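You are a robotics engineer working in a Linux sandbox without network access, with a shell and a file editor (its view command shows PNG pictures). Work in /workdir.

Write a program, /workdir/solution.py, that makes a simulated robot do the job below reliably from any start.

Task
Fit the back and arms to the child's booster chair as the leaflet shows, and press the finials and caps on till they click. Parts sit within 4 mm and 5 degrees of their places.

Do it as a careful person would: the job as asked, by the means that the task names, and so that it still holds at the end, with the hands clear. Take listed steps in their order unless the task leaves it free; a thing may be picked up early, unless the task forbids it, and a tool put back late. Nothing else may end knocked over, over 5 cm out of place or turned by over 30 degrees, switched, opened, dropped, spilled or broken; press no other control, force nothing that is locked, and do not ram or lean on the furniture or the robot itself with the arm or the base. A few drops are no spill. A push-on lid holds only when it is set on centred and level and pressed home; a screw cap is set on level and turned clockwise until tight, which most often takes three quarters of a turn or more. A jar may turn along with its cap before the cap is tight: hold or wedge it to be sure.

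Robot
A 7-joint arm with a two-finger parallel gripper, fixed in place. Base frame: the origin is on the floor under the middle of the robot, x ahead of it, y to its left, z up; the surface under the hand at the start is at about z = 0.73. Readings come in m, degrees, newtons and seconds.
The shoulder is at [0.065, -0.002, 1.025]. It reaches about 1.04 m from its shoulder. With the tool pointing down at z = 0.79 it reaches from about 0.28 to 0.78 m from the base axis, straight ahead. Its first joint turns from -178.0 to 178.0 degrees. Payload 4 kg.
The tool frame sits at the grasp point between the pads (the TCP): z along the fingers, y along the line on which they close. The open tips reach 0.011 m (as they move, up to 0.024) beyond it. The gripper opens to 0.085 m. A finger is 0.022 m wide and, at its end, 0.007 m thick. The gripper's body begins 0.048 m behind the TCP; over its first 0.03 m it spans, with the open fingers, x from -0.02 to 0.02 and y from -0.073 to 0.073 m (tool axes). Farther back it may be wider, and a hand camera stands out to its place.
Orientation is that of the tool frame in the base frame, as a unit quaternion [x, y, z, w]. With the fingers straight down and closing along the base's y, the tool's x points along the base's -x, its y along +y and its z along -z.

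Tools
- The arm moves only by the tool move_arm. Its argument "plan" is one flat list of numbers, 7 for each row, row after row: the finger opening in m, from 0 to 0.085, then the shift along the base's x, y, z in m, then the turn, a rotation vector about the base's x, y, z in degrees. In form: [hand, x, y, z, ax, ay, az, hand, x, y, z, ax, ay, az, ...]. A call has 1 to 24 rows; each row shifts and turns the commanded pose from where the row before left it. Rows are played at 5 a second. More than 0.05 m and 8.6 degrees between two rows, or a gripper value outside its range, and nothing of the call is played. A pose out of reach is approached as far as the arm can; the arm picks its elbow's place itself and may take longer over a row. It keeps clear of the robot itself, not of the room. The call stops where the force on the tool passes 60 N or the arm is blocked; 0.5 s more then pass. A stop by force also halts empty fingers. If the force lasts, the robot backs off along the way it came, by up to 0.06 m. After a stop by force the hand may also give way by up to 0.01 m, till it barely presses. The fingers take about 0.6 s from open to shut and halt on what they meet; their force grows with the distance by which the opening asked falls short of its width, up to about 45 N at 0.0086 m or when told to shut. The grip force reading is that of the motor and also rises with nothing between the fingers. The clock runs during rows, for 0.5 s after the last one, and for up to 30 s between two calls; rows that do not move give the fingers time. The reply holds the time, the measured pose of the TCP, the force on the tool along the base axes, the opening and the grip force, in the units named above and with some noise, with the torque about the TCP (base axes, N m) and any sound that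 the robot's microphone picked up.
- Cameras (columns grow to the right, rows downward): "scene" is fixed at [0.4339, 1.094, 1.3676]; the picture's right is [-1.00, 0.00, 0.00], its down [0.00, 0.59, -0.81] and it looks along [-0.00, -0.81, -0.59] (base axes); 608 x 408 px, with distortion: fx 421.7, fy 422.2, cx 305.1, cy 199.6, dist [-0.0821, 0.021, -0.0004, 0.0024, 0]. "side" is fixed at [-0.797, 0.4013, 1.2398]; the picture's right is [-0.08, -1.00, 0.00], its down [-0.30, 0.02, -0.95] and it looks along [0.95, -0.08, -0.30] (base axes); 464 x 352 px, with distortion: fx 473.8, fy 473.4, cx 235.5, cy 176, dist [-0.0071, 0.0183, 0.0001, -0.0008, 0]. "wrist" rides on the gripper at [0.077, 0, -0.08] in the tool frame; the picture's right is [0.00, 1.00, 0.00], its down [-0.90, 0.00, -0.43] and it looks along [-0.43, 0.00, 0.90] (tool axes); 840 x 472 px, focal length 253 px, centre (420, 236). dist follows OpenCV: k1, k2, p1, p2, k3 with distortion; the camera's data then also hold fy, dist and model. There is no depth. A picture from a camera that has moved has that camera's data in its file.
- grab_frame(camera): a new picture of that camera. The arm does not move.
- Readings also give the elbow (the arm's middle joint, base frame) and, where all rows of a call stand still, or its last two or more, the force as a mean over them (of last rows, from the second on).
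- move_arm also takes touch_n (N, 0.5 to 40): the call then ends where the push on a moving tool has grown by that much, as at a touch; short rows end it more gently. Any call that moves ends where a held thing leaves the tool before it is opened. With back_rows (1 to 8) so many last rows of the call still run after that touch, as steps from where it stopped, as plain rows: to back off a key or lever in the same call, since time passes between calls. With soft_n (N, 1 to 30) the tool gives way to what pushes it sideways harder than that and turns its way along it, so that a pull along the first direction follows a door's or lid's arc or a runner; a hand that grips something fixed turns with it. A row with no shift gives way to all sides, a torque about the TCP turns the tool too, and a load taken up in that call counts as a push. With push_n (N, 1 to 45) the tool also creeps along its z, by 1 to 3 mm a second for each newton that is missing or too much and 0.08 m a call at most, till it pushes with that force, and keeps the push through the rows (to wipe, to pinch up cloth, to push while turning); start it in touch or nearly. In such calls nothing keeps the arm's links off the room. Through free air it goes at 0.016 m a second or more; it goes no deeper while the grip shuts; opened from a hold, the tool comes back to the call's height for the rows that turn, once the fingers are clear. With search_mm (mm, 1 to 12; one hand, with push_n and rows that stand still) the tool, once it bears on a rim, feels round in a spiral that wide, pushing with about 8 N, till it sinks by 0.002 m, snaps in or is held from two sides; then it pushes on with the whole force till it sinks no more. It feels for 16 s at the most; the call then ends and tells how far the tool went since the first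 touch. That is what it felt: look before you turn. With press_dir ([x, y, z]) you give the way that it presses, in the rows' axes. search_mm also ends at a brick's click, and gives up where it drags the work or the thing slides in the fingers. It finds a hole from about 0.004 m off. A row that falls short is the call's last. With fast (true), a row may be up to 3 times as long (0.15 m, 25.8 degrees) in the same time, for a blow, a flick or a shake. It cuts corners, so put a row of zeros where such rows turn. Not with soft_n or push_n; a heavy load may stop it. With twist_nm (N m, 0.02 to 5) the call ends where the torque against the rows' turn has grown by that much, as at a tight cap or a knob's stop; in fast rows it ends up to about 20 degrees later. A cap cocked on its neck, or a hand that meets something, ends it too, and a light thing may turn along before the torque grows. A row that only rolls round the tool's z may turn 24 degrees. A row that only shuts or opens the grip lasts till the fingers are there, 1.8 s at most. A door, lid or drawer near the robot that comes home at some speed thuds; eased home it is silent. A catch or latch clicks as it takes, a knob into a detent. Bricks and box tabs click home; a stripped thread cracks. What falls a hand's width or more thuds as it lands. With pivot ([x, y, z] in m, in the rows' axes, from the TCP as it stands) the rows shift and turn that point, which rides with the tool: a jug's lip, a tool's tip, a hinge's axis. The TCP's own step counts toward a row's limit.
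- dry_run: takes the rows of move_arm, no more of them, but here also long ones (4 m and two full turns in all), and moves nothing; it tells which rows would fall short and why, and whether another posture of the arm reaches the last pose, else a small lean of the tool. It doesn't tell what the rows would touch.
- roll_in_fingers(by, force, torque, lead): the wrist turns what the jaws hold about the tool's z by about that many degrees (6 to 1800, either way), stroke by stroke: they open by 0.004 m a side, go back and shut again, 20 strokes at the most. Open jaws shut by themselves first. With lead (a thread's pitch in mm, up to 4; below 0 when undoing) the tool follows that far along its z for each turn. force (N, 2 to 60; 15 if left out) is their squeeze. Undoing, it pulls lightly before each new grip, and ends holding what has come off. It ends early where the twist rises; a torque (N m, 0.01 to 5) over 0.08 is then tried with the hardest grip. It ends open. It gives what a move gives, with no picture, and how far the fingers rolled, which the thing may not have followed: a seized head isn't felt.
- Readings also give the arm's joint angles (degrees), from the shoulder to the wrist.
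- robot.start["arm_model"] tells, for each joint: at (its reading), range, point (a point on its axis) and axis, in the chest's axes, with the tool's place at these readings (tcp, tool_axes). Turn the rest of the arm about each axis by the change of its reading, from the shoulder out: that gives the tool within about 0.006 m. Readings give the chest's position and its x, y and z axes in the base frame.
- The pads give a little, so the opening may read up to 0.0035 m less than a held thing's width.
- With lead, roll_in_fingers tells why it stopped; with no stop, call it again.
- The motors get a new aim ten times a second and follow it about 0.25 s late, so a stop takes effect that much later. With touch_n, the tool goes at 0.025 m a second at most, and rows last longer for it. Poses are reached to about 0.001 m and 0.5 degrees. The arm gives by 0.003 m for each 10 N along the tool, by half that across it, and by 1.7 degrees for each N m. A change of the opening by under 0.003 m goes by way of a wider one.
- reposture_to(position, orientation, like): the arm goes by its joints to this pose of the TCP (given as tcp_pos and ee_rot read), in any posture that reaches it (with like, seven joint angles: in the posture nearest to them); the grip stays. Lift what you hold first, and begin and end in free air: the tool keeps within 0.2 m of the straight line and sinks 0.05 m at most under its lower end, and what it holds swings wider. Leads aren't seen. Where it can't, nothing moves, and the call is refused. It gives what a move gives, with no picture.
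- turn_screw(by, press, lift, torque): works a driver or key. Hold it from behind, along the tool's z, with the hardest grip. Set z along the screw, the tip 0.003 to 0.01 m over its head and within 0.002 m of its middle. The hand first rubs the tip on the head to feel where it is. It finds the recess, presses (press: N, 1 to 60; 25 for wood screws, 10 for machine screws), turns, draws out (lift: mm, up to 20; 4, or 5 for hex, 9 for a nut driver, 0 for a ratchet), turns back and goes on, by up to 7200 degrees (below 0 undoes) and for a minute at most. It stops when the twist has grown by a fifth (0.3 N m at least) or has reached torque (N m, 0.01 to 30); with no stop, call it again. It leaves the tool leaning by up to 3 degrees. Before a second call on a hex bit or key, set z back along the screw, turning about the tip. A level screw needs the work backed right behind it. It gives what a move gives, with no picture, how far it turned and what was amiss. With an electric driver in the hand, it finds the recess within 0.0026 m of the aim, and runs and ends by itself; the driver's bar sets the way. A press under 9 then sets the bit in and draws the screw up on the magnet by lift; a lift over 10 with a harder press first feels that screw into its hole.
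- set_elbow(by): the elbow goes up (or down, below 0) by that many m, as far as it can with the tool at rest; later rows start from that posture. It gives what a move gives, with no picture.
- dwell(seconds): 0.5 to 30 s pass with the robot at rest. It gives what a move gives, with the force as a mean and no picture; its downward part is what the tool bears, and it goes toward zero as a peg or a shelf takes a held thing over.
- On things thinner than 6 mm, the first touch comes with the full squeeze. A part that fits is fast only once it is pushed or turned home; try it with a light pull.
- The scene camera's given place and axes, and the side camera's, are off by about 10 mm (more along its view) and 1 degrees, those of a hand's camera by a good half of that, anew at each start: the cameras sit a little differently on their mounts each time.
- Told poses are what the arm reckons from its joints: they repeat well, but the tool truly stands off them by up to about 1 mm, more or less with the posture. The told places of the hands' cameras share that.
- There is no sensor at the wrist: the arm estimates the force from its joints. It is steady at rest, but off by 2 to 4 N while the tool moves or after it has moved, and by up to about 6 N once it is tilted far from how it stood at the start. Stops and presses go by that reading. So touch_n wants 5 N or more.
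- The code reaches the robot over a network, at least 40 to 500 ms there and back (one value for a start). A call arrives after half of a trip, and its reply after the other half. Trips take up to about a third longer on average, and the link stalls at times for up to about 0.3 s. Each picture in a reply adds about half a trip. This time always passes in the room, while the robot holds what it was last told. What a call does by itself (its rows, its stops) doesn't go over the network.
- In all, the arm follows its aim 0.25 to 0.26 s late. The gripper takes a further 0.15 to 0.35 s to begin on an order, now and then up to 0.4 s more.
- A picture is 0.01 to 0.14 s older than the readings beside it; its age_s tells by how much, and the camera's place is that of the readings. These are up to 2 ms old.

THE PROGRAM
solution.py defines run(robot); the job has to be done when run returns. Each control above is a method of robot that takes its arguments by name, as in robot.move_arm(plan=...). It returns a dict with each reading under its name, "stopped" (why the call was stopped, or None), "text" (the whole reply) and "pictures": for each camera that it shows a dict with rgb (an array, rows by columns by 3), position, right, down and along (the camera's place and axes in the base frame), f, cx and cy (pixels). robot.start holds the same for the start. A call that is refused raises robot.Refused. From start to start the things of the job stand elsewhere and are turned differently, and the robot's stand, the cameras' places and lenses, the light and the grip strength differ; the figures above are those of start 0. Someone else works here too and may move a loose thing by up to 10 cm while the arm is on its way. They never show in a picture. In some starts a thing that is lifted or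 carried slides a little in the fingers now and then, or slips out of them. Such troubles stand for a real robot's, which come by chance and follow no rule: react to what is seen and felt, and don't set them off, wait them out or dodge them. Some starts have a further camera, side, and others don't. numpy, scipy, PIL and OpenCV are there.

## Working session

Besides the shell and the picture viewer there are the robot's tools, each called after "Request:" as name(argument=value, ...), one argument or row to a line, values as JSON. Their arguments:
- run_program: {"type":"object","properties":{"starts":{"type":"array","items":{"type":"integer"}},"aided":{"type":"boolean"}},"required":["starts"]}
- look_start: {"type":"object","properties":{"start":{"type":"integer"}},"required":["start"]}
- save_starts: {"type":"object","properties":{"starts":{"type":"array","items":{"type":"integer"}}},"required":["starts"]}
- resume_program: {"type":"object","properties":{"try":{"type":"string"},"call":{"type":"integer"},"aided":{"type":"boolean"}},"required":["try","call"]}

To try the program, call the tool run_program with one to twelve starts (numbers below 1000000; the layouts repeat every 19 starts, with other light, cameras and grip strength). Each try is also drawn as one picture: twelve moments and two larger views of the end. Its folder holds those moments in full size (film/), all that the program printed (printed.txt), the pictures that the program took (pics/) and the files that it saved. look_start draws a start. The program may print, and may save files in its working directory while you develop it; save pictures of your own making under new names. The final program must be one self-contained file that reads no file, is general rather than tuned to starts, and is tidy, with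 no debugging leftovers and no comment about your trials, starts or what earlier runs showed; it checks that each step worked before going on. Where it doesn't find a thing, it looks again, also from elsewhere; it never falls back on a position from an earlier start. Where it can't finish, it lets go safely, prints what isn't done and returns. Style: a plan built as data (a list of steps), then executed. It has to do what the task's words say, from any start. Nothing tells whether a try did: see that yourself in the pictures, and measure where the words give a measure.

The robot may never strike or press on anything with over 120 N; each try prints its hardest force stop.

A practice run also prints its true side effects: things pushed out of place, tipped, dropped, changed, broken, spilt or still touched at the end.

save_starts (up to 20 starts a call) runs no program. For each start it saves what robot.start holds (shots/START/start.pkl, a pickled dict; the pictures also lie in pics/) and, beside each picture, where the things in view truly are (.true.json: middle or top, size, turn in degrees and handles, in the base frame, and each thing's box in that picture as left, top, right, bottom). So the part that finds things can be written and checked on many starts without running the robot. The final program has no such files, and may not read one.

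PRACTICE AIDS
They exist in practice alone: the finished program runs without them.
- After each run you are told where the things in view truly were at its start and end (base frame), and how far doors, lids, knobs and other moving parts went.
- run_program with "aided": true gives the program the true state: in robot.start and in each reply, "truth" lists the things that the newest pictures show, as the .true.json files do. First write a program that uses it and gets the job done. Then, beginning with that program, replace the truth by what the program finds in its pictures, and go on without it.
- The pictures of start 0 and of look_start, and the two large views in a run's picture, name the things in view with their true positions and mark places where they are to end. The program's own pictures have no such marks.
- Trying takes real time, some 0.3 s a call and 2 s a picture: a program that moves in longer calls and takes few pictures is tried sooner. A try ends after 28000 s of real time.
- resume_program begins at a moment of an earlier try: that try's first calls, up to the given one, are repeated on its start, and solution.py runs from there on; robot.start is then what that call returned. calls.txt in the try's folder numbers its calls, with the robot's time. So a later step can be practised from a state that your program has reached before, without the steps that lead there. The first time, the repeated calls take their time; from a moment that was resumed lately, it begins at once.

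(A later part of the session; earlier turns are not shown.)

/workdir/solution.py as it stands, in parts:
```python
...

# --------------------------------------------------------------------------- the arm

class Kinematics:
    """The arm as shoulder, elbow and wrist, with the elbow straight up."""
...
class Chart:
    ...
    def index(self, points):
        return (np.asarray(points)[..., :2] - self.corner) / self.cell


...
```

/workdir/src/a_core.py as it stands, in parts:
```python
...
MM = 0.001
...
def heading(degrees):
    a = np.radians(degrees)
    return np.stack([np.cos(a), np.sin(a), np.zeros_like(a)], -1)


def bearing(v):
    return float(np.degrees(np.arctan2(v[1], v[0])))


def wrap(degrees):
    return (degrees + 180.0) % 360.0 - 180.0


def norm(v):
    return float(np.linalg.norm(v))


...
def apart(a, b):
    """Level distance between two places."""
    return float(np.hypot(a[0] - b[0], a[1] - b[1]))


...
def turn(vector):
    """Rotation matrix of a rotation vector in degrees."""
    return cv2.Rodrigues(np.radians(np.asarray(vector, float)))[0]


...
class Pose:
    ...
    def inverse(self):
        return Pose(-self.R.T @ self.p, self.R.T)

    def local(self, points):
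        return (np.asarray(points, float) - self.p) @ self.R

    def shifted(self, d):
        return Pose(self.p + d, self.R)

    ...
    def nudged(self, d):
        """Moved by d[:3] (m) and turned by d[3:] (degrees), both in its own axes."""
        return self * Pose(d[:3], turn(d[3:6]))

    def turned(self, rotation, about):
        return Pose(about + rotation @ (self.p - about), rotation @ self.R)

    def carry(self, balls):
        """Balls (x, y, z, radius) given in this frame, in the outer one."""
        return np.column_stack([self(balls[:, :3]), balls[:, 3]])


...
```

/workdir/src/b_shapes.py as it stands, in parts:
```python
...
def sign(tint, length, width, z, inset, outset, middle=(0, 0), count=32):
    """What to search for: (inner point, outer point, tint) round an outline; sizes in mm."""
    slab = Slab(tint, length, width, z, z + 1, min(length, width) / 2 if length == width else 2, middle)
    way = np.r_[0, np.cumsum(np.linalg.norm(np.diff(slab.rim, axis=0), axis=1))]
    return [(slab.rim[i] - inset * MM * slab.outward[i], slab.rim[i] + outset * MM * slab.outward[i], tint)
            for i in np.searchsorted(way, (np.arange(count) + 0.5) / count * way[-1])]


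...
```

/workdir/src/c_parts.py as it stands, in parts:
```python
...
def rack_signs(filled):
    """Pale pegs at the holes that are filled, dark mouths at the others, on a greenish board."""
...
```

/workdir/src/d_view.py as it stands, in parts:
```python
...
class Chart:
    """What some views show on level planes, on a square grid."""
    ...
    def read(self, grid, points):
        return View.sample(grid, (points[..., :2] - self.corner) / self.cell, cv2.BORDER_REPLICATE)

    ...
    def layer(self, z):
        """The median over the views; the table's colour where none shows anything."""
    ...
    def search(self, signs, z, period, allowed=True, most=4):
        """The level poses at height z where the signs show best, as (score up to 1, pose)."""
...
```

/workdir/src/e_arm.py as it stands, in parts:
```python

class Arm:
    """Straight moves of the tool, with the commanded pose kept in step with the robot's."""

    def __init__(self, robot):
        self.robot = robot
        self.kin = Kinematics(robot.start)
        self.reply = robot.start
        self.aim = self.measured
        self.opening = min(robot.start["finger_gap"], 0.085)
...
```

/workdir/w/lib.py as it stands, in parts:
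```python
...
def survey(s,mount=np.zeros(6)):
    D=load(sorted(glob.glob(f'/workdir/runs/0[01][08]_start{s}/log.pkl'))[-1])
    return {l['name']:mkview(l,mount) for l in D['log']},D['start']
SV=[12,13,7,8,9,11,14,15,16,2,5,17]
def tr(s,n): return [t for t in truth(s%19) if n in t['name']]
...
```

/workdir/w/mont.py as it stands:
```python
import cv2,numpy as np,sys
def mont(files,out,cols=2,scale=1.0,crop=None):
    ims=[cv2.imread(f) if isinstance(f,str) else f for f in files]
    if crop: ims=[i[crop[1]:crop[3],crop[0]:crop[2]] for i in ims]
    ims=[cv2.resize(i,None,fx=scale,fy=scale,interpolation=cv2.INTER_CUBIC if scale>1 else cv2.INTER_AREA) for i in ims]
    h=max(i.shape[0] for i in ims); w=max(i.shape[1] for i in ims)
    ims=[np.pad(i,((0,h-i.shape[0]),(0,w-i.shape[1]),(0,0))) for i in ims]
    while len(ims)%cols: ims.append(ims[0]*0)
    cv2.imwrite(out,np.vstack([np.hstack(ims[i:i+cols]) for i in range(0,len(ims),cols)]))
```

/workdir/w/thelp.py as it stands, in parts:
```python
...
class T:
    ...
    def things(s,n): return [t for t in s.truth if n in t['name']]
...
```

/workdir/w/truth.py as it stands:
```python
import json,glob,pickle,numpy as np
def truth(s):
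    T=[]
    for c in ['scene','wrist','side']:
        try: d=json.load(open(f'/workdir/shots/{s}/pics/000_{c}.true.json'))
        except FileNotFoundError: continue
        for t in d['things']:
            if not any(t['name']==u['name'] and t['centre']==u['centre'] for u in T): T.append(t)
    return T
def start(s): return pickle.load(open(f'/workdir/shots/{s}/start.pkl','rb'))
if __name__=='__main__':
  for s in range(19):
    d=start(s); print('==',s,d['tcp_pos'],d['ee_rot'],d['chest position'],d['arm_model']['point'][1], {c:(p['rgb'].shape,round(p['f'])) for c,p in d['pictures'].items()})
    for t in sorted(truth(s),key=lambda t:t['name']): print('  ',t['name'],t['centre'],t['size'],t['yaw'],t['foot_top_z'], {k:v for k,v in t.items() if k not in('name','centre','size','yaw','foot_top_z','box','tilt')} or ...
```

```bash
cd /workdir/w && cat > ../src/f_world.py <<'E'
# --------------------------------------------------------------------------- what is where

SLIDE = np.array([0.006, 0.006, 0, 0, 0, 3.0])


class Thing:
    """A part; one that sits in or on a host moves with it."""

    def __init__(self, kind, pose, host=None):
        self.kind = kind
        self.put(pose, host)

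    def put(self, pose, host=None):
        self.host, self.place = host, host.pose.inverse() * pose if host else pose

    @property
    def pose(self):
        return self.host.pose * self.place if self.host else self.place

    @property
    def balls(self):
        return self.pose.carry(self.kind.balls)

    def distance(self, points):
        return self.kind.distance(self.pose.local(points))


def disc(radius):
    return cv2.getStructuringElement(cv2.MORPH_ELLIPSE, (2 * radius + 1,) * 2)


class Ground:
    """The table: its edge, the low clutter on it, and what stands in the way beyond the work."""

    def __init__(self, views, things, shoulder):
        self.chart = chart = Chart(views, things[0].pose.p, 0.7, 0.004)
        stack, middle = chart.stack(TABLE), chart.layer(TABLE + 0.01)
        known = np.min([t.distance(chart.points(TABLE + 0.005)) for t in things], axis=0)
        table = ((np.nan_to_num(stack @ PALE, nan=1.0) < 0.3).any(0) | (known < 0.01)).astype(np.uint8)
        labels = ndimage.label(cv2.morphologyEx(table, cv2.MORPH_OPEN, disc(3)))[0]
        table = (labels == labels[len(labels) // 2, len(labels) // 2]).astype(np.uint8)
        table = cv2.morphologyEx(table, cv2.MORPH_CLOSE, disc(9)) > 0
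        out = chart.xy - shoulder[:2]
        radius, sector = np.linalg.norm(out, axis=-1), (np.degrees(np.arctan2(out[..., 1], out[..., 0])) % 360).astype(int) % 360

        def nearest(cells):
            least = np.full(360, np.inf)
            np.minimum.at(least, sector[cells], radius[cells])
            return least

        begins = nearest(table)
        begins = np.where(np.isfinite(begins), begins, begins.min()) + 0.04
        foreign = np.isfinite(stack[..., 0]).any(0) & ~table & (radius > begins[sector])
        blocked = (radius >= nearest(foreign)[sector]) & ~table
        clutter = table & (middle.mean(-1) < -0.5) & (middle @ RED > 0.04) & (known > 0.03)
        clutter = cv2.morphologyEx(clutter.astype(np.uint8), cv2.MORPH_OPEN, disc(1)) > 0
        self.wall, self.clutter, self.edge = (self.signed(cells) for cells in (blocked, clutter, ~table))

    def signed(self, cells):
        """Distance to these cells, below zero within them."""
        outside, inside = (cv2.distanceTransform(m.astype(np.uint8), cv2.DIST_L2, 5) for m in (~cells, cells))
        return (np.minimum(outside, 250) - inside - np.sign(outside - inside) / 2) * np.float32(self.chart.cell)

    def distance(self, points):
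        wall, clutter = (self.chart.read(grid, points) for grid in (self.wall, self.clutter))
        height = points[..., 2] - TABLE
        return np.minimum(wall + 0.012, np.maximum(clutter, height - 0.025))

    def inland(self, points):
        """How far these places are from the table's edge and from clutter."""
        return np.minimum(self.chart.read(self.edge, points), self.chart.read(self.clutter, points))


class World:
    def __init__(self):
        self.things, self.mount = [], np.zeros(6)
        self.seat = self.rack = self.ground = None

    def all(self, kind):
        return [t for t in self.things if t.kind is kind]

    def guests(self, host):
        return [t for t in self.things if t.host is host]

    def clearance(self, balls, ignoring=()):
        """The least gap between the balls (last axis but one) and anything else."""
        points = balls[..., :3]
        gaps = self.ground.distance(points)
        low, high = points.reshape(-1, 3).min(0), points.reshape(-1, 3).max(0)
        for thing in self.things:
            if thing not in ignoring and norm(np.clip(thing.pose.p, low, high) - thing.pose.p) < 0.28:
                gaps = np.minimum(gaps, thing.distance(points))
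        return (gaps - balls[..., 3]).min(-1)

    def hiders(self, *ignoring):
        return np.vstack([t.balls for t in self.things if t not in ignoring] + [np.zeros((0, 4))])

    def fit(self, thing, views, doubt=SLIDE, reach=0.006, guess=None):
        guess = guess or thing.pose
        sunk = thing.host in (self.seat, self.rack) and thing.host is not None and thing.kind.balls[0, 2] < 0
        return Fit(thing.kind, guess, views, doubt * (1 if thing.kind.period else np.r_[np.ones(5), 0]), reach,
                   self.hiders(thing, thing.host), guess.p[2] + 0.002 if sunk else 0.0)

    def find_seat(self, views, chart, calibrate=False):
        fits = []
        for _, cushion in chart.search(SEAT.signs, SEAT_TOP, SEAT.period, most=2):
            for quarter in range(4):
                guess = cushion.nudged([0, 0, 0, 0, 0, 90 * quarter]).nudged([0, 0.018, 0, 0, 0, 0])
                fits.append(Fit(SEAT, guess, views, 2 * SLIDE, 0.012, mount=self.mount if calibrate else None))
                for view in views:
                    view.pose = view.told.nudged(self.mount)
        best = max(fits, key=lambda fit: fit.support, default=None)
        if best is None or best.support < 0.5:
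            return False
        if self.seat is None:
            self.seat = Thing(SEAT, best.pose)
            self.things.append(self.seat)
        self.seat.put(best.pose)
        return True

    def calibrate(self, views):
        """Puts the wrist camera's place right, so that all views agree on the seat."""
        for reach in (0.015, 0.005):
            fit = Fit(SEAT, self.seat.pose, views, 2 * SLIDE, reach, mount=self.mount)
            self.mount = fit.mount
            self.seat.put(fit.pose)
        return fit.support > 0.6

    def find_rack(self, chart):
        """Finds the rack by the pegs that still stand in it."""
        if self.rack is None:
            self.rack = Thing(RACK, Pose())
            self.pegs = [Thing(kind, Pose(np.array([x, y, 0]) * MM), self.rack) for kind, x, y in RACK_HOLES]
            self.things += [self.rack, *self.pegs]
        pegs, before = self.guests(self.rack), self.rack.pose
        signs = rack_signs([peg in pegs for peg in self.pegs])
        for _, guess in chart.search(signs, RACK_TOP, RACK.period, self.seat.distance(chart.points(RACK_TOP)) > 0.03, 3):
            self.rack.put(guess)
            if self.fit_rack(chart.views, 0.008) > 0.4 and self.fit_rack(chart.views, 0.004) > 0.55:
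                return True
        self.rack.put(before)
        return False

    def fit_rack(self, views, reach):
        pegs = self.guests(self.rack)
        fits = [self.fit(peg, views, reach=reach) for peg in pegs]
        weights = np.array([fit.support for fit in fits]) ** 2 + 1e-6
        known, seen = (np.array([complex(*item.pose.p[:2]) for item in items]) for items in (pegs, fits))
        a, b = np.average(known, weights=weights), np.average(seen, weights=weights)
        angle = np.angle(np.sum(weights * (seen - b) * np.conj(known - a)) + 1e-4, deg=True)
        pose = self.rack.pose.turned(turn([0, 0, angle]), np.array([a.real, a.imag, 0]))
        self.rack.put(pose.shifted([(b - a).real, (b - a).imag, 0]))
        return np.mean([fit.support for fit in fits])

    def find_loose(self, kind, chart, z=TABLE):
        """The best place for one more part of this kind, lying as it should; None if there is none."""
        places, fits = chart.points(z + 0.012), []
        allowed = np.min([t.distance(places) for t in self.things], axis=0) > 0.008
        if self.ground:
            allowed &= self.ground.chart.read(self.ground.edge, places) > -0.005
        for score, guess in chart.search(kind.signs, z, kind.period, allowed):
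            for yaw in (0, 180)[:2 if kind is ARMREST else 1]:
                thing = Thing(kind, guess.nudged([0, 0, 0, 0, 0, yaw]))
                fit = self.fit(thing, chart.views, reach=0.003, guess=self.fit(thing, chart.views, reach=0.009).pose)
                if fit.support > 0.65 and score > 0.45:
                    fits.append((fit.support + score / 2, fit.pose))
        self.debug = [round(f[0], 2) for f in fits]
        return max(fits, key=lambda f: f[0])[1] if fits else None


E
cat > t.py <<'E'
from lib import *
ims=[]
for s in SV:
    t0=time.time()
    V,st=survey(s); K=Kinematics(st); W=World(); vs=[V[k] for k in 'BCDGA']
    c=tr(s,'seat')[0]['centre']
    ok=W.find_seat(vs[:1],Chart(vs[:1],c,0.2,0.005)); ok2=W.calibrate(vs)
    off=W.seat.pose.p-c; off[2]=0
    out=[f"{s} {ok} {ok2} {wrap(W.seat.pose.yaw-tr(s,'seat')[0]['yaw']):.1f}"]
    ch=Chart(vs,W.seat.pose.p,0.52,0.004)
    ok=W.find_rack(ch); out.append(f"rack {ok} {max(min(apart(p.pose.p-off,t['centre']) for t in tr(s,p.kind.name)) for p in W.pegs)*1000:.1f} {W.fit_rack(vs,.003):.2f}")
    W.ground=Ground(vs,W.things,K.shoulder)
    for kind,n,tn in ((RAIL,1,'rail'),(ARMREST,2,'chair armrest'),(FINIAL,2,'finial'),(CAP,2,' cap')):
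        for i in range(n):
            p=W.find_loose(kind,ch)
            if p is None: out.append(kind.name+' MISSING'); continue
            W.things.append(Thing(kind,p)); t=min(tr(s,tn),key=lambda t:apart(p.p,t['centre']))
            out.append(f"{kind.name[:3]} {apart(p.p-off,t['centre'])*1000:.1f}"+(f"/{wrap(p.yaw-t['yaw']-90):.0f}" if kind is ARMREST else '')+(str(W.debug) if i==n-1 else ''))
    W.ground=G=Ground(vs,W.things,K.shoulder)
    print(*out,f"{time.time()-t0:.1f}s")
    im=np.clip(np.exp(G.chart.layer(TABLE))*1.15*np.array([180,135,85])-20,0,255).astype(np.uint8)[...,::-1].copy()
    for g,col in ((G.edge,(0,255,0)),(G.wall,(0,0,255)),(G.clutter,(255,0,0))):
        cv2.drawContours(im,cv2.findContours((g<0).astype(np.uint8),cv2.RETR_LIST,cv2.CHAIN_APPROX_NONE)[0],-1,col,1)
    for t in W.things:
        if t.kind is CAP: cv2.circle(im,tuple(((t.pose.p[:2]-G.chart.corner)/G.chart.cell).astype(int).tolist()),7,(255,255,0),1)
    ims.append(im[::-1])
mont(ims,'a.png',4,1.15)
E
time python t.py
```

```text
Traceback (most recent call last):
  File "/workdir/w/t.py", line 5, in <module>
    V,st=survey(s); K=Kinematics(st); W=World(); vs=[V[k] for k in 'BCDGA']
                      ^^^^^^^^^^
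NameError: name 'Kinematics' is not defined

real	0m0.681s
user	0m0.648s
sys	0m0.196s
```

View /workdir/w/a.png

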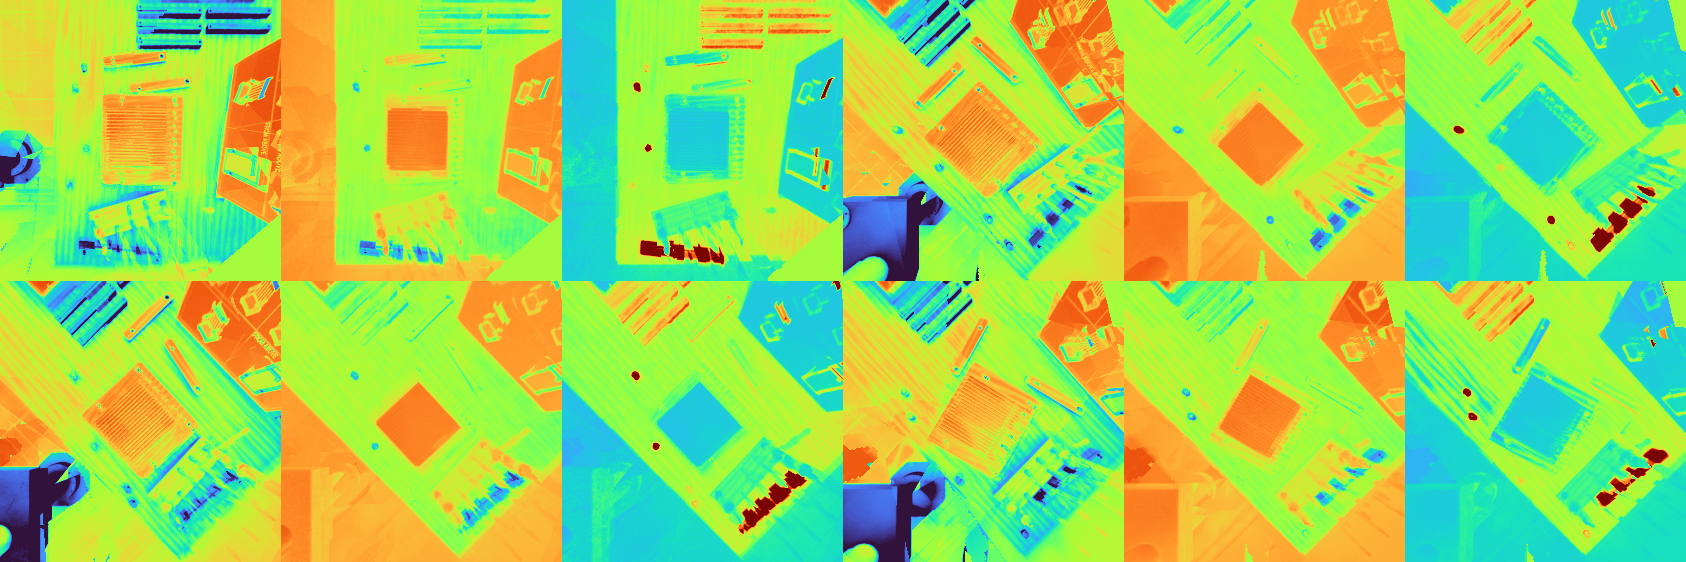

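```bash
cd /workdir/w && python - <<'E'
old=open('../runs/014_start9/solution.py').read()
a=old.index('# --------------------------------------------------------------------------- the arm'); b=old.index('class Arm:')
s=open('../src/e_arm.py').read()
open('../src/e_arm.py','w').write(old[a:b]+s[s.index('class Arm:'):])
E
time python t.py
```

```text
Traceback (most recent call last):
  File "/workdir/w/t.py", line 7, in <module>
    ok=W.find_seat(vs[:1],Chart(vs[:1],c,0.2,0.005)); ok2=W.calibrate(vs)
                                                          ~~~~~~~~~~~^^^^
  File "/workdir/src/f_world.py", line 124, in calibrate
    fit = Fit(SEAT, self.seat.pose, views, 2 * SLIDE, reach, mount=self.mount)
                    ^^^^^^^^^^^^^^
AttributeError: 'NoneType' object has no attribute 'pose'

real	0m0.789s
user	0m0.825s
sys	0m0.170s
```

```bash
cd /workdir/w && sed -i 's/def find_seat(self, views, chart, calibrate=False):/def find_seat(self, chart):/; s/fits.append(Fit(SEAT, guess, views, 2 \* SLIDE, 0.012, mount=self.mount if calibrate else None))/fits.append(Fit(SEAT, guess, chart.views, 2 * SLIDE, 0.012, mount=None if self.mount.any() else self.mount))/; s/                for view in views:/                for view in chart.views:/' ../src/f_world.py && sed -i 's/W.find_seat(vs\[:1\],/W.find_seat(/' t.py && time python t.py
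```

```text
12 True True 0.1 rack True 1.3 0.61 cre 0.6[1.15] arm 0.8/0 armrest MISSING fin 0.4 fin 1.0[1.46] cap 261.3 cap 0.9[1.42] 8.6s
13 True True 0.0 rack True 1.5 0.76 cre 1.4[1.3, 1.02, 0.98] arm 1.1/0 arm 1.7/0[1.28, 1.46] fin 0.4 fin 0.9[1.37] cap 257.3 cap 0.6[1.45] 8.8s
7 True True -0.1 rack True 0.6 0.73 cre 0.4[1.38, 1.09, 1.06, 1.01] arm 0.1/0 arm 0.2/-0[1.16, 1.13, 1.38, 1.2] fin 0.8 fin 0.6[1.48] cap 371.8 cap 0.2[1.44] 8.4s
8 True True -0.4 rack True 1.0 0.71 cre 0.8[1.01, 1.24] arm 1.0/0 arm 0.2/0[1.26, 1.39] fin 1.1 fin 0.9[1.41] cap 1.3 cap 442.2[1.44] 8.5s
9 True True -0.2 rack True 1.1 0.77 cre 0.6[1.35, 1.09, 1.05] arm 0.5/0 arm 0.6/1[1.46, 1.31] fin 0.8 fin 0.4[1.45] cap 0.8 cap 212.4[1.43] 8.0s
11 True True 0.1 rack True 0.6 0.70 cre 0.9[1.48, 1.13, 1.12, 1.04] arm 0.8/0 armrest MISSING fin 0.4 fin 0.5[1.34] cap 1.7 cap MISSING 7.8s
14 True True -0.1 rack True 1.3 0.72 cre 0.5[1.33, 1.05, 0.98, 1.01] arm 0.2/-0 arm 1.2/1[1.29, 1.45, 1.12] fin 0.1 fin 1.4[1.49] cap 0.3 cap 334.3[1.4] 8.2s
15 True True -0.2 rack True 0.7 0.88 cre 0.3[1.32, 1.08, 1.02] arm 0.6/-0 arm 0.6/-0[1.45, 1.3] fin 0.4 fin 1.2[1.42] cap MISSING cap MISSING 8.7s
16 True True -0.0 rack True 1.6 0.69 cre 0.7[1.35, 1.03, 1.1] arm 0.4/0 arm 0.3/0[1.28, 1.44] fin 0.9 fin 0.3[1.45] cap 49.0 cap 0.3[1.43] 8.4s
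2 True True 0.1 rack True 1.6 0.72 cre 1.2[1.36, 1.07, 1.04] arm 0.8/-0 arm 0.9/0[1.44, 1.28] fin 1.4 fin 0.5[1.46] cap 0.4 cap 376.6[1.4] 8.1s
5 True True -0.1 rack True 0.9 0.82 cre 0.9[1.25, 0.99] arm 0.6/0 arm 0.5/0[1.46, 1.27, 1.1, 1.1] fin 0.5 fin 1.2[1.49] cap 0.3 cap 395.7[1.46] 7.2s
17 True True 0.4 rack True 0.4 0.82 cre 0.7[1.39, 1.06, 1.07] arm 1.1/-0 arm 0.8/-0[1.27, 1.45, 1.2, 1.21] fin 0.6 fin 0.5[1.47] cap 44.2 cap 0.5[1.5] 7.2s
real	1m39.156s
user	1m38.973s
sys	0m0.616s
```

View /workdir/w/a.png

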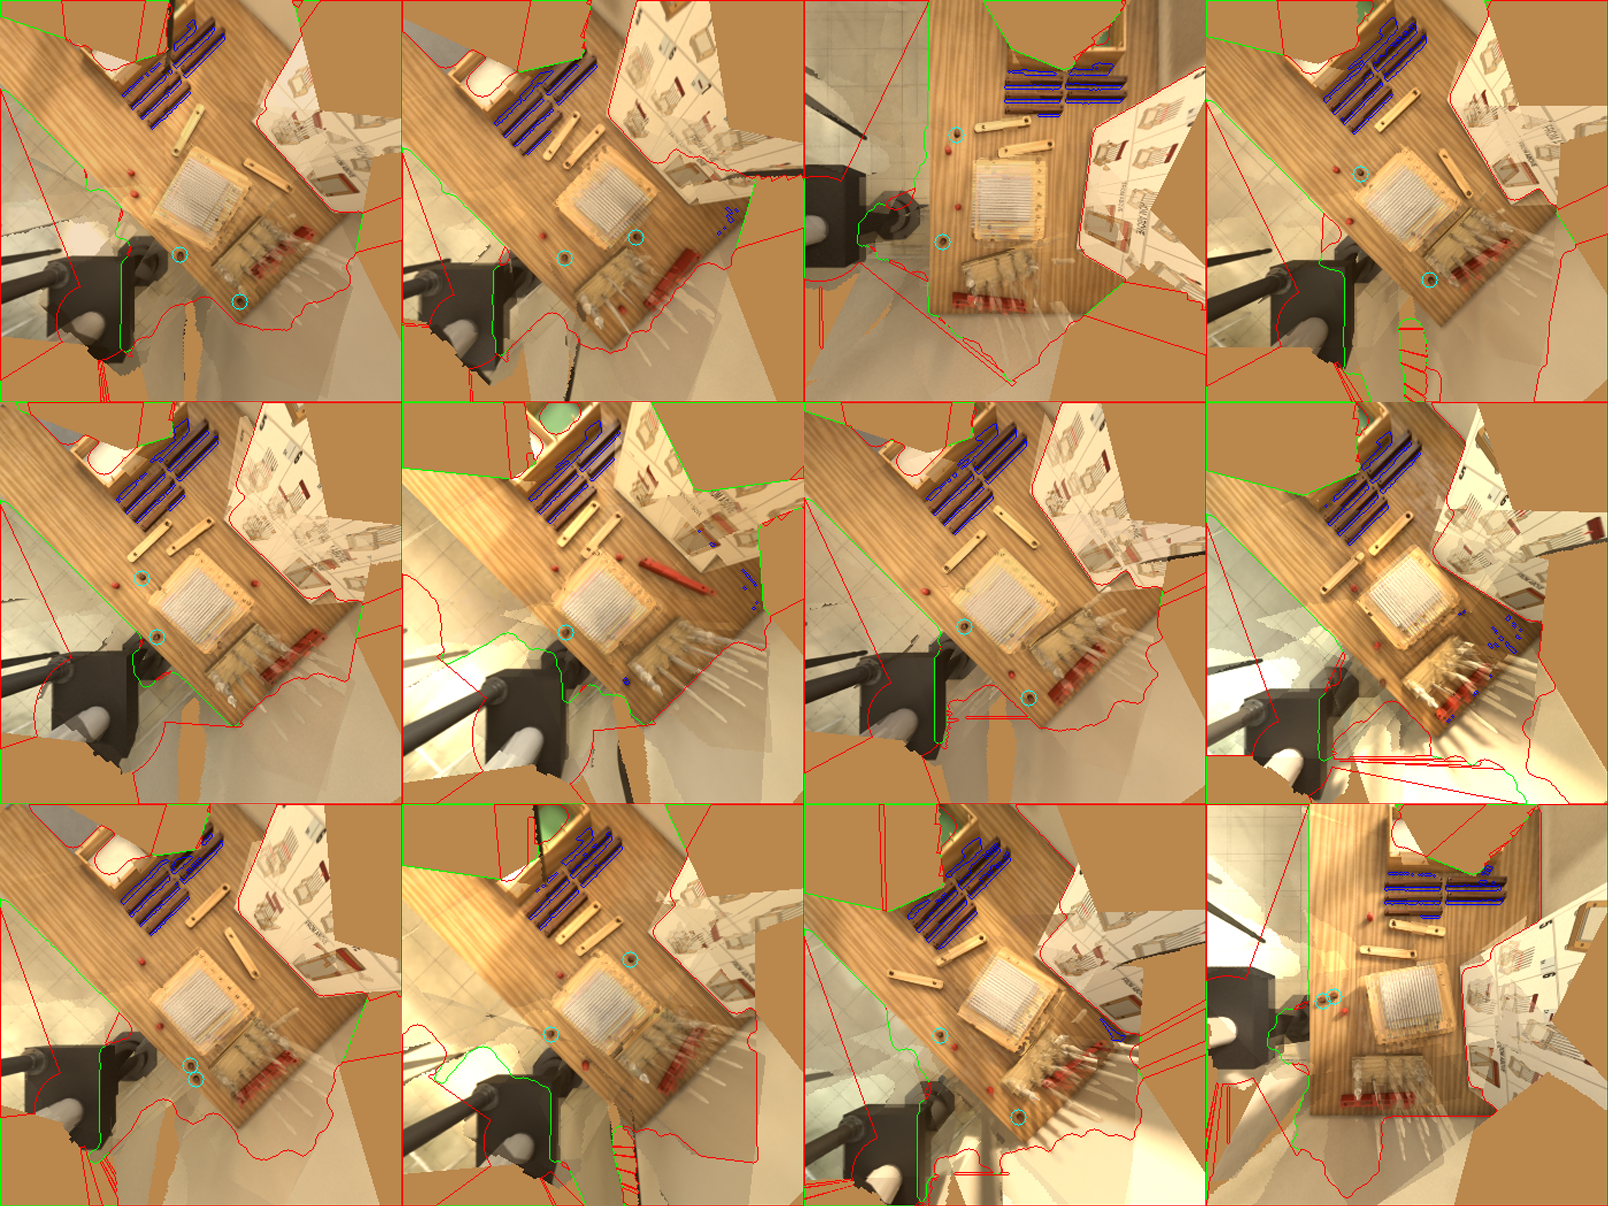

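```bash
cd /workdir/w && python - <<'E'
s=open('../src/f_world.py').read()
a=s.index('class Ground:'); b=s.index('    def signed(self')
s=s[:a]+'''class Ground:
    """The table: its edges, the low clutter on it, and what stands in the way beyond the work."""

    def __init__(self, views, things, shoulder):
        seat = things[0].pose.p
        self.chart = chart = Chart(views, seat, 0.7, 0.004)
        stack, middle = chart.stack(TABLE), chart.layer(TABLE + 0.01)
        known = np.min([t.distance(chart.points(TABLE + 0.005)) for t in things], axis=0)
        pale = np.where(stack.mean(-1) > -0.9, stack @ PALE, np.inf).min(0)
        seen, wood = np.isfinite(pale), np.clip((0.3 - pale) / 0.2, 0, 1)
        wood[known < 0.02] = 1
        offset = chart.xy - seat[:2]

        def border(angle, cells):
            """The sharpest end of the wood across this direction, as (sharpness, angle, distance)."""
            bins = np.clip(offset[cells] @ heading(angle)[:2] / chart.cell + 0.5, 0, 170).astype(int)
            share = np.bincount(bins, wood[cells], 171) / (np.bincount(bins, minlength=171) + 5)
            rest = np.bincount(bins, 1 - wood[cells], 171) / (np.bincount(bins, minlength=171) + 5)
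            step = np.convolve(share, np.ones(6) / 6)[:164] * np.convolve(rest, np.ones(6) / 6)[6:170]
            at = 25 + step[25:].argmax()
            return step[at], angle, (at + 0.5) * chart.cell

        near = seen & (np.linalg.norm(offset, axis=-1) < 0.5)
        _, facing, depth = max(border(bearing(shoulder - seat) + a, near) for a in np.arange(-50, 50, 1.0))
        inland, walled = depth - offset @ heading(facing)[:2], np.full(wood.shape, 1.0)
        for side in (-90, 90):
            sharpness, angle, length = border(facing + side, seen & (inland > 0.01) & (inland < 0.4))
            if sharpness > 0.45:
                walled = np.minimum(walled, length - offset @ heading(angle)[:2])
        foreign = (seen & (wood < 0.5) & (inland > 0.1) & (walled > 0.01)).astype(np.uint8)
        foreign = cv2.morphologyEx(cv2.morphologyEx(foreign, cv2.MORPH_CLOSE, disc(3)), cv2.MORPH_OPEN, disc(9)) > 0
        out = chart.xy - shoulder[:2]
        radius, sector = np.linalg.norm(out, axis=-1), np.degrees(np.arctan2(out[..., 1], out[..., 0]) + np.pi).astype(int)
        begins = np.full(361, np.inf)
        np.minimum.at(begins, sector[foreign], radius[foreign])
        clutter = (inland > 0.01) & (middle.mean(-1) < -0.5) & (middle @ RED > 0.04) & (known > 0.03)
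        self.clutter = self.signed(cv2.morphologyEx(clutter.astype(np.uint8), cv2.MORPH_OPEN, disc(2)) > 0)
        self.wall = np.minimum(walled, self.signed(radius >= begins[sector])).astype(np.float32)
        self.edge = np.minimum(inland, self.wall).astype(np.float32)

'''+s[b:]
s=s.replace('''                if fit.support > 0.65 and score > 0.45:''','''                self.dbg.append((round(score,2),round(fit.support,2),np.round(fit.pose.p[:2],3).tolist()))
                if fit.support > 0.65 and score > 0.45:''').replace("places, fits = chart.points(z + 0.012), []","places, fits = chart.points(z + 0.012), []; self.dbg=[]")
open('../src/f_world.py','w').write(s)
s=open('t.py').read()
s=s.replace("out.append(kind.name+' MISSING')","out.append(kind.name+' MISSING'+str(W.dbg)+str([t['centre'] for t in tr(s,tn)]))").replace("    print(*out,","    print(*[o for i,o in enumerate(out) if i==0 or 'MISS' in o],")
open('t.py','w').write(s)
E
time python t.py
```

```text
12 True True 0.1 armrest MISSING[(0.93, 0.44, [0.288, 0.796]), (0.93, 0.4, [0.288, 0.796]), (0.92, 0.42, [0.313, 0.82]), (0.92, 0.38, [0.313, 0.821]), (0.89, 0.4, [0.331, 0.839]), (0.89, 0.39, [0.332, 0.84]), (0.87, 0.39, [0.359, 0.867]), (0.87, 0.39, [0.354, 0.863])][[0.656, 0.509, 0.736], [0.384, 0.662, 0.736]] 6.8s
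13 True True 0.0 6.9s
7 True True -0.1 7.1s
8 True True -0.4 6.9s
9 True True -0.2 7.4s
11 True True 0.1 armrest MISSING[(0.97, 0.46, [0.179, 0.833]), (0.97, 0.42, [0.179, 0.833]), (0.95, 0.45, [0.144, 0.867]), (0.95, 0.47, [0.144, 0.868]), (0.91, 0.43, [0.206, 0.932]), (0.91, 0.45, [0.212, 0.938]), (0.92, 0.38, [0.238, 0.892]), (0.92, 0.37, [0.237, 0.891])][[0.302, 0.696, 0.736], [0.223, 0.732, 0.736]] cap MISSING[(0.92, 0.44, [0.683, 0.665]), (0.89, 0.25, [0.211, 0.896]), (0.89, 0.21, [0.247, 0.862]), (0.89, 0.33, [0.335, 0.951])][[0.179, 0.365, 0.738]] 8.6s
14 True True -0.1 8.1s
15 True True -0.2 cap MISSING[(0.88, 0.3, [0.319, 0.935]), (0.89, 0.27, [0.351, 0.898]), (0.87, 0.4, [0.347, 0.964]), (0.91, 0.39, [0.197, 0.814])][[0.375, 0.268, 0.738]] cap MISSING[(0.88, 0.3, [0.319, 0.935]), (0.89, 0.27, [0.351, 0.898]), (0.87, 0.4, [0.347, 0.964]), (0.91, 0.39, [0.197, 0.814])][[0.375, 0.268, 0.738]] 8.8s
16 True True -0.0 10.4s
2 True True 0.1 9.4s
5 True True -0.1 9.1s
17 True True 0.4 9.3s
real	1m40.052s
user	1m39.270s
sys	0m0.542s
```

View /workdir/w/a.png

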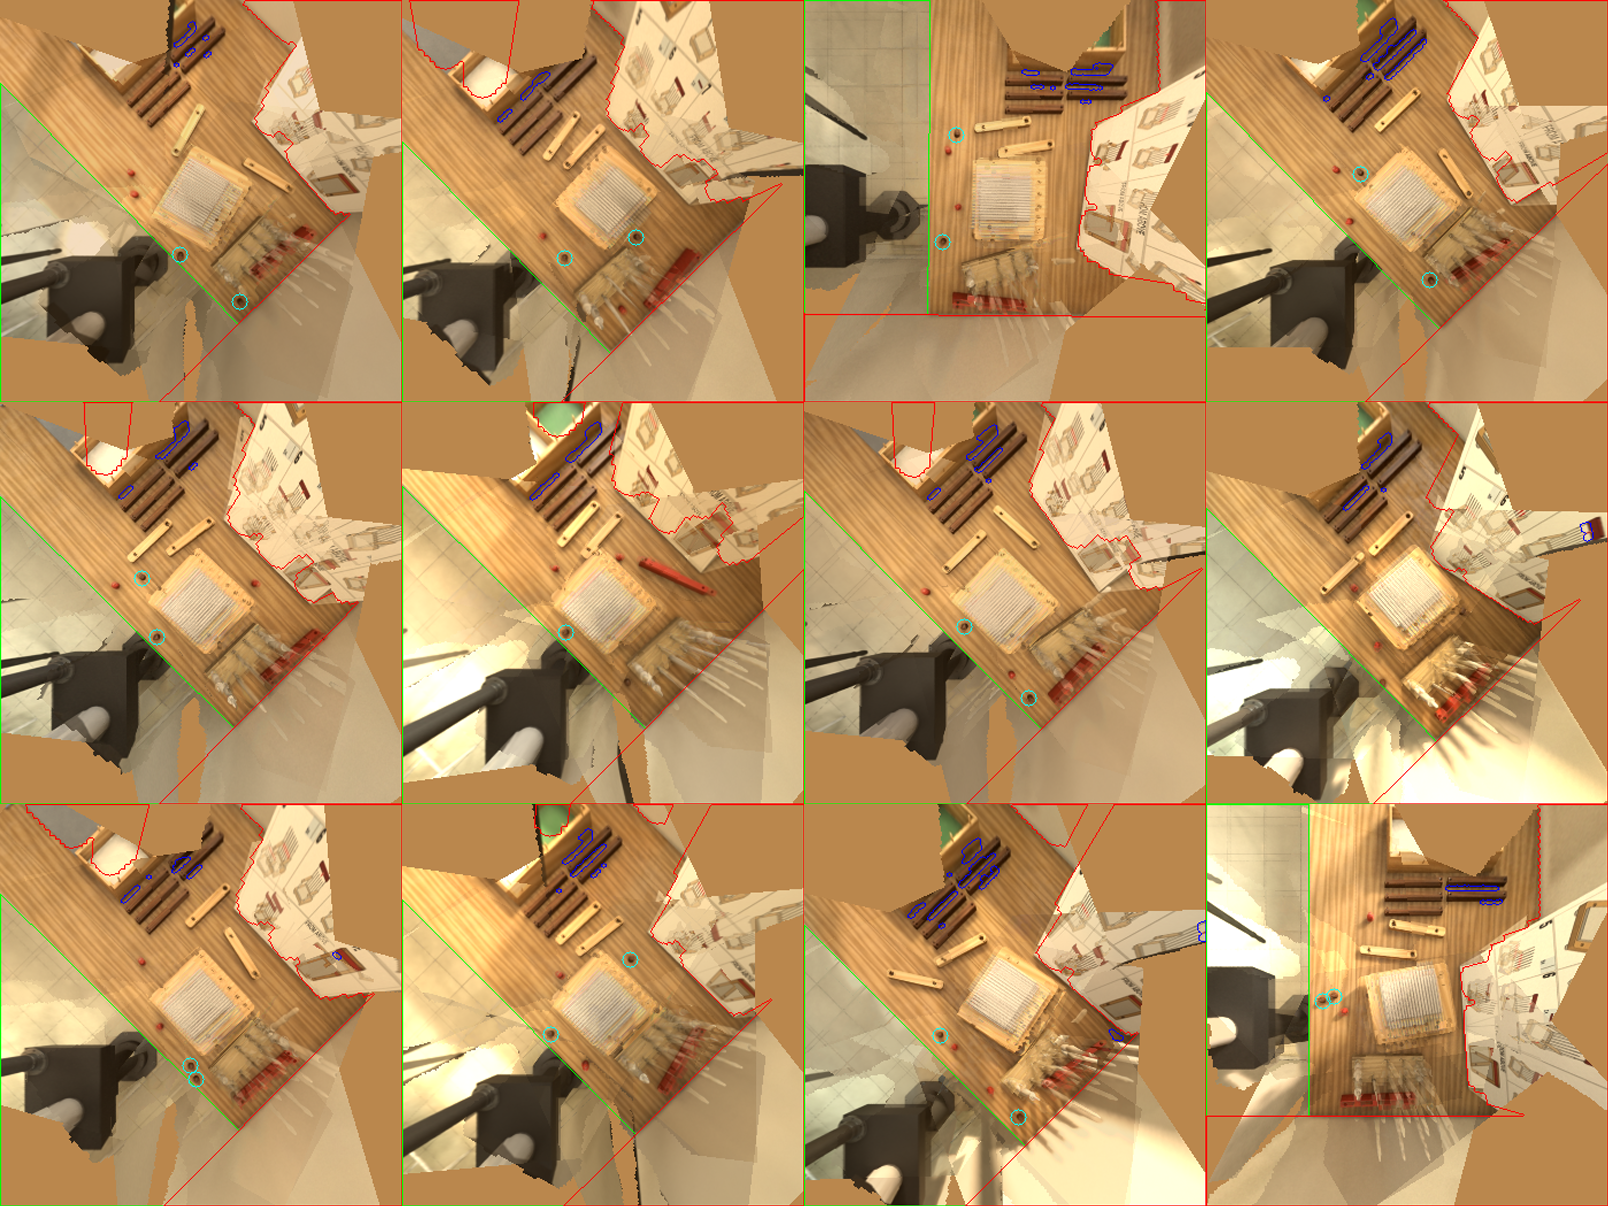

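```bash
cd /workdir/w && python - <<'E'
s=open('../src/f_world.py').read()
a=s.index('        foreign = (seen & (wood < 0.5)'); b=s.index('        self.wall = np.minimum(walled')
s=s[:a]+'''        on_table = (inland > 0.01) & (walled > 0.01) & (known > 0.03)
        foreign = self.patches(on_table & (middle @ PALE > 0.28) & (wood < 0.9) & (inland > 0.1), 4, 0.008)
        out = chart.xy - shoulder[:2]
        radius, sector = np.linalg.norm(out, axis=-1), np.degrees(np.arctan2(out[..., 1], out[..., 0]) + np.pi).astype(int)
        begins = np.full(361, np.inf)
        np.minimum.at(begins, sector[foreign], radius[foreign])
        dark = middle.mean(-1) - cv2.medianBlur(np.uint8(np.clip(100 * middle.mean(-1) + 128, 0, 255)), 75) / 100 + 1.28 < -0.3
        self.clutter = self.signed(self.patches(on_table & dark & (abs(middle @ RED - 0.17) < 0.12) & ~foreign, 1, 0.012))
'''+s[b:]
s=s.replace('''    def signed(self, cells):''','''    def patches(self, cells, grain, area):
        """The hulls of the large patches that these cells form, specks under the grain left out."""
        cells = cv2.morphologyEx(cells.astype(np.uint8), cv2.MORPH_OPEN, disc(grain))
        cells, hulls = cv2.morphologyEx(cells, cv2.MORPH_CLOSE, disc(5)), np.zeros_like(cells)
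        for contour in cv2.findContours(cells, cv2.RETR_EXTERNAL, cv2.CHAIN_APPROX_SIMPLE)[0]:
            if cv2.contourArea(contour) * self.chart.cell ** 2 > area:
                cv2.fillConvexPoly(hulls, cv2.convexHull(contour), 1)
        return hulls > 0

    def signed(self, cells):''')
s=s.replace("allowed &= self.ground.chart.read(self.ground.edge, places) > -0.005","allowed &= self.ground.inland(places) > -0.004")
s=s.replace("chart.search(kind.signs, z, kind.period, allowed):","chart.search(kind.signs, z, kind.period, allowed, 6):")
open('../src/f_world.py','w').write(s)
E
time python t.py
```

```text
12 True True 0.1 8.9s
13 True True 0.0 9.0s
7 True True -0.1 9.5s
8 True True -0.4 9.9s
9 True True -0.2 10.0s
11 True True 0.1 9.5s
14 True True -0.1 9.4s
15 True True -0.2 cap MISSING[(0.93, 0.35, [0.63, 0.307]), (1.0, 0.43, [0.808, 0.339]), (0.92, 0.22, [0.577, 0.647]), (0.94, 0.36, [0.672, 0.351]), (0.88, 0.45, [0.19, 0.824]), (0.85, 0.25, [0.264, 0.742])][[0.375, 0.268, 0.738]] 11.9s
16 True True -0.0 11.4s
2 True True 0.1 11.2s
5 True True -0.1 11.2s
17 True True 0.4 11.4s
real	2m4.785s
user	2m3.032s
sys	0m0.567s
```

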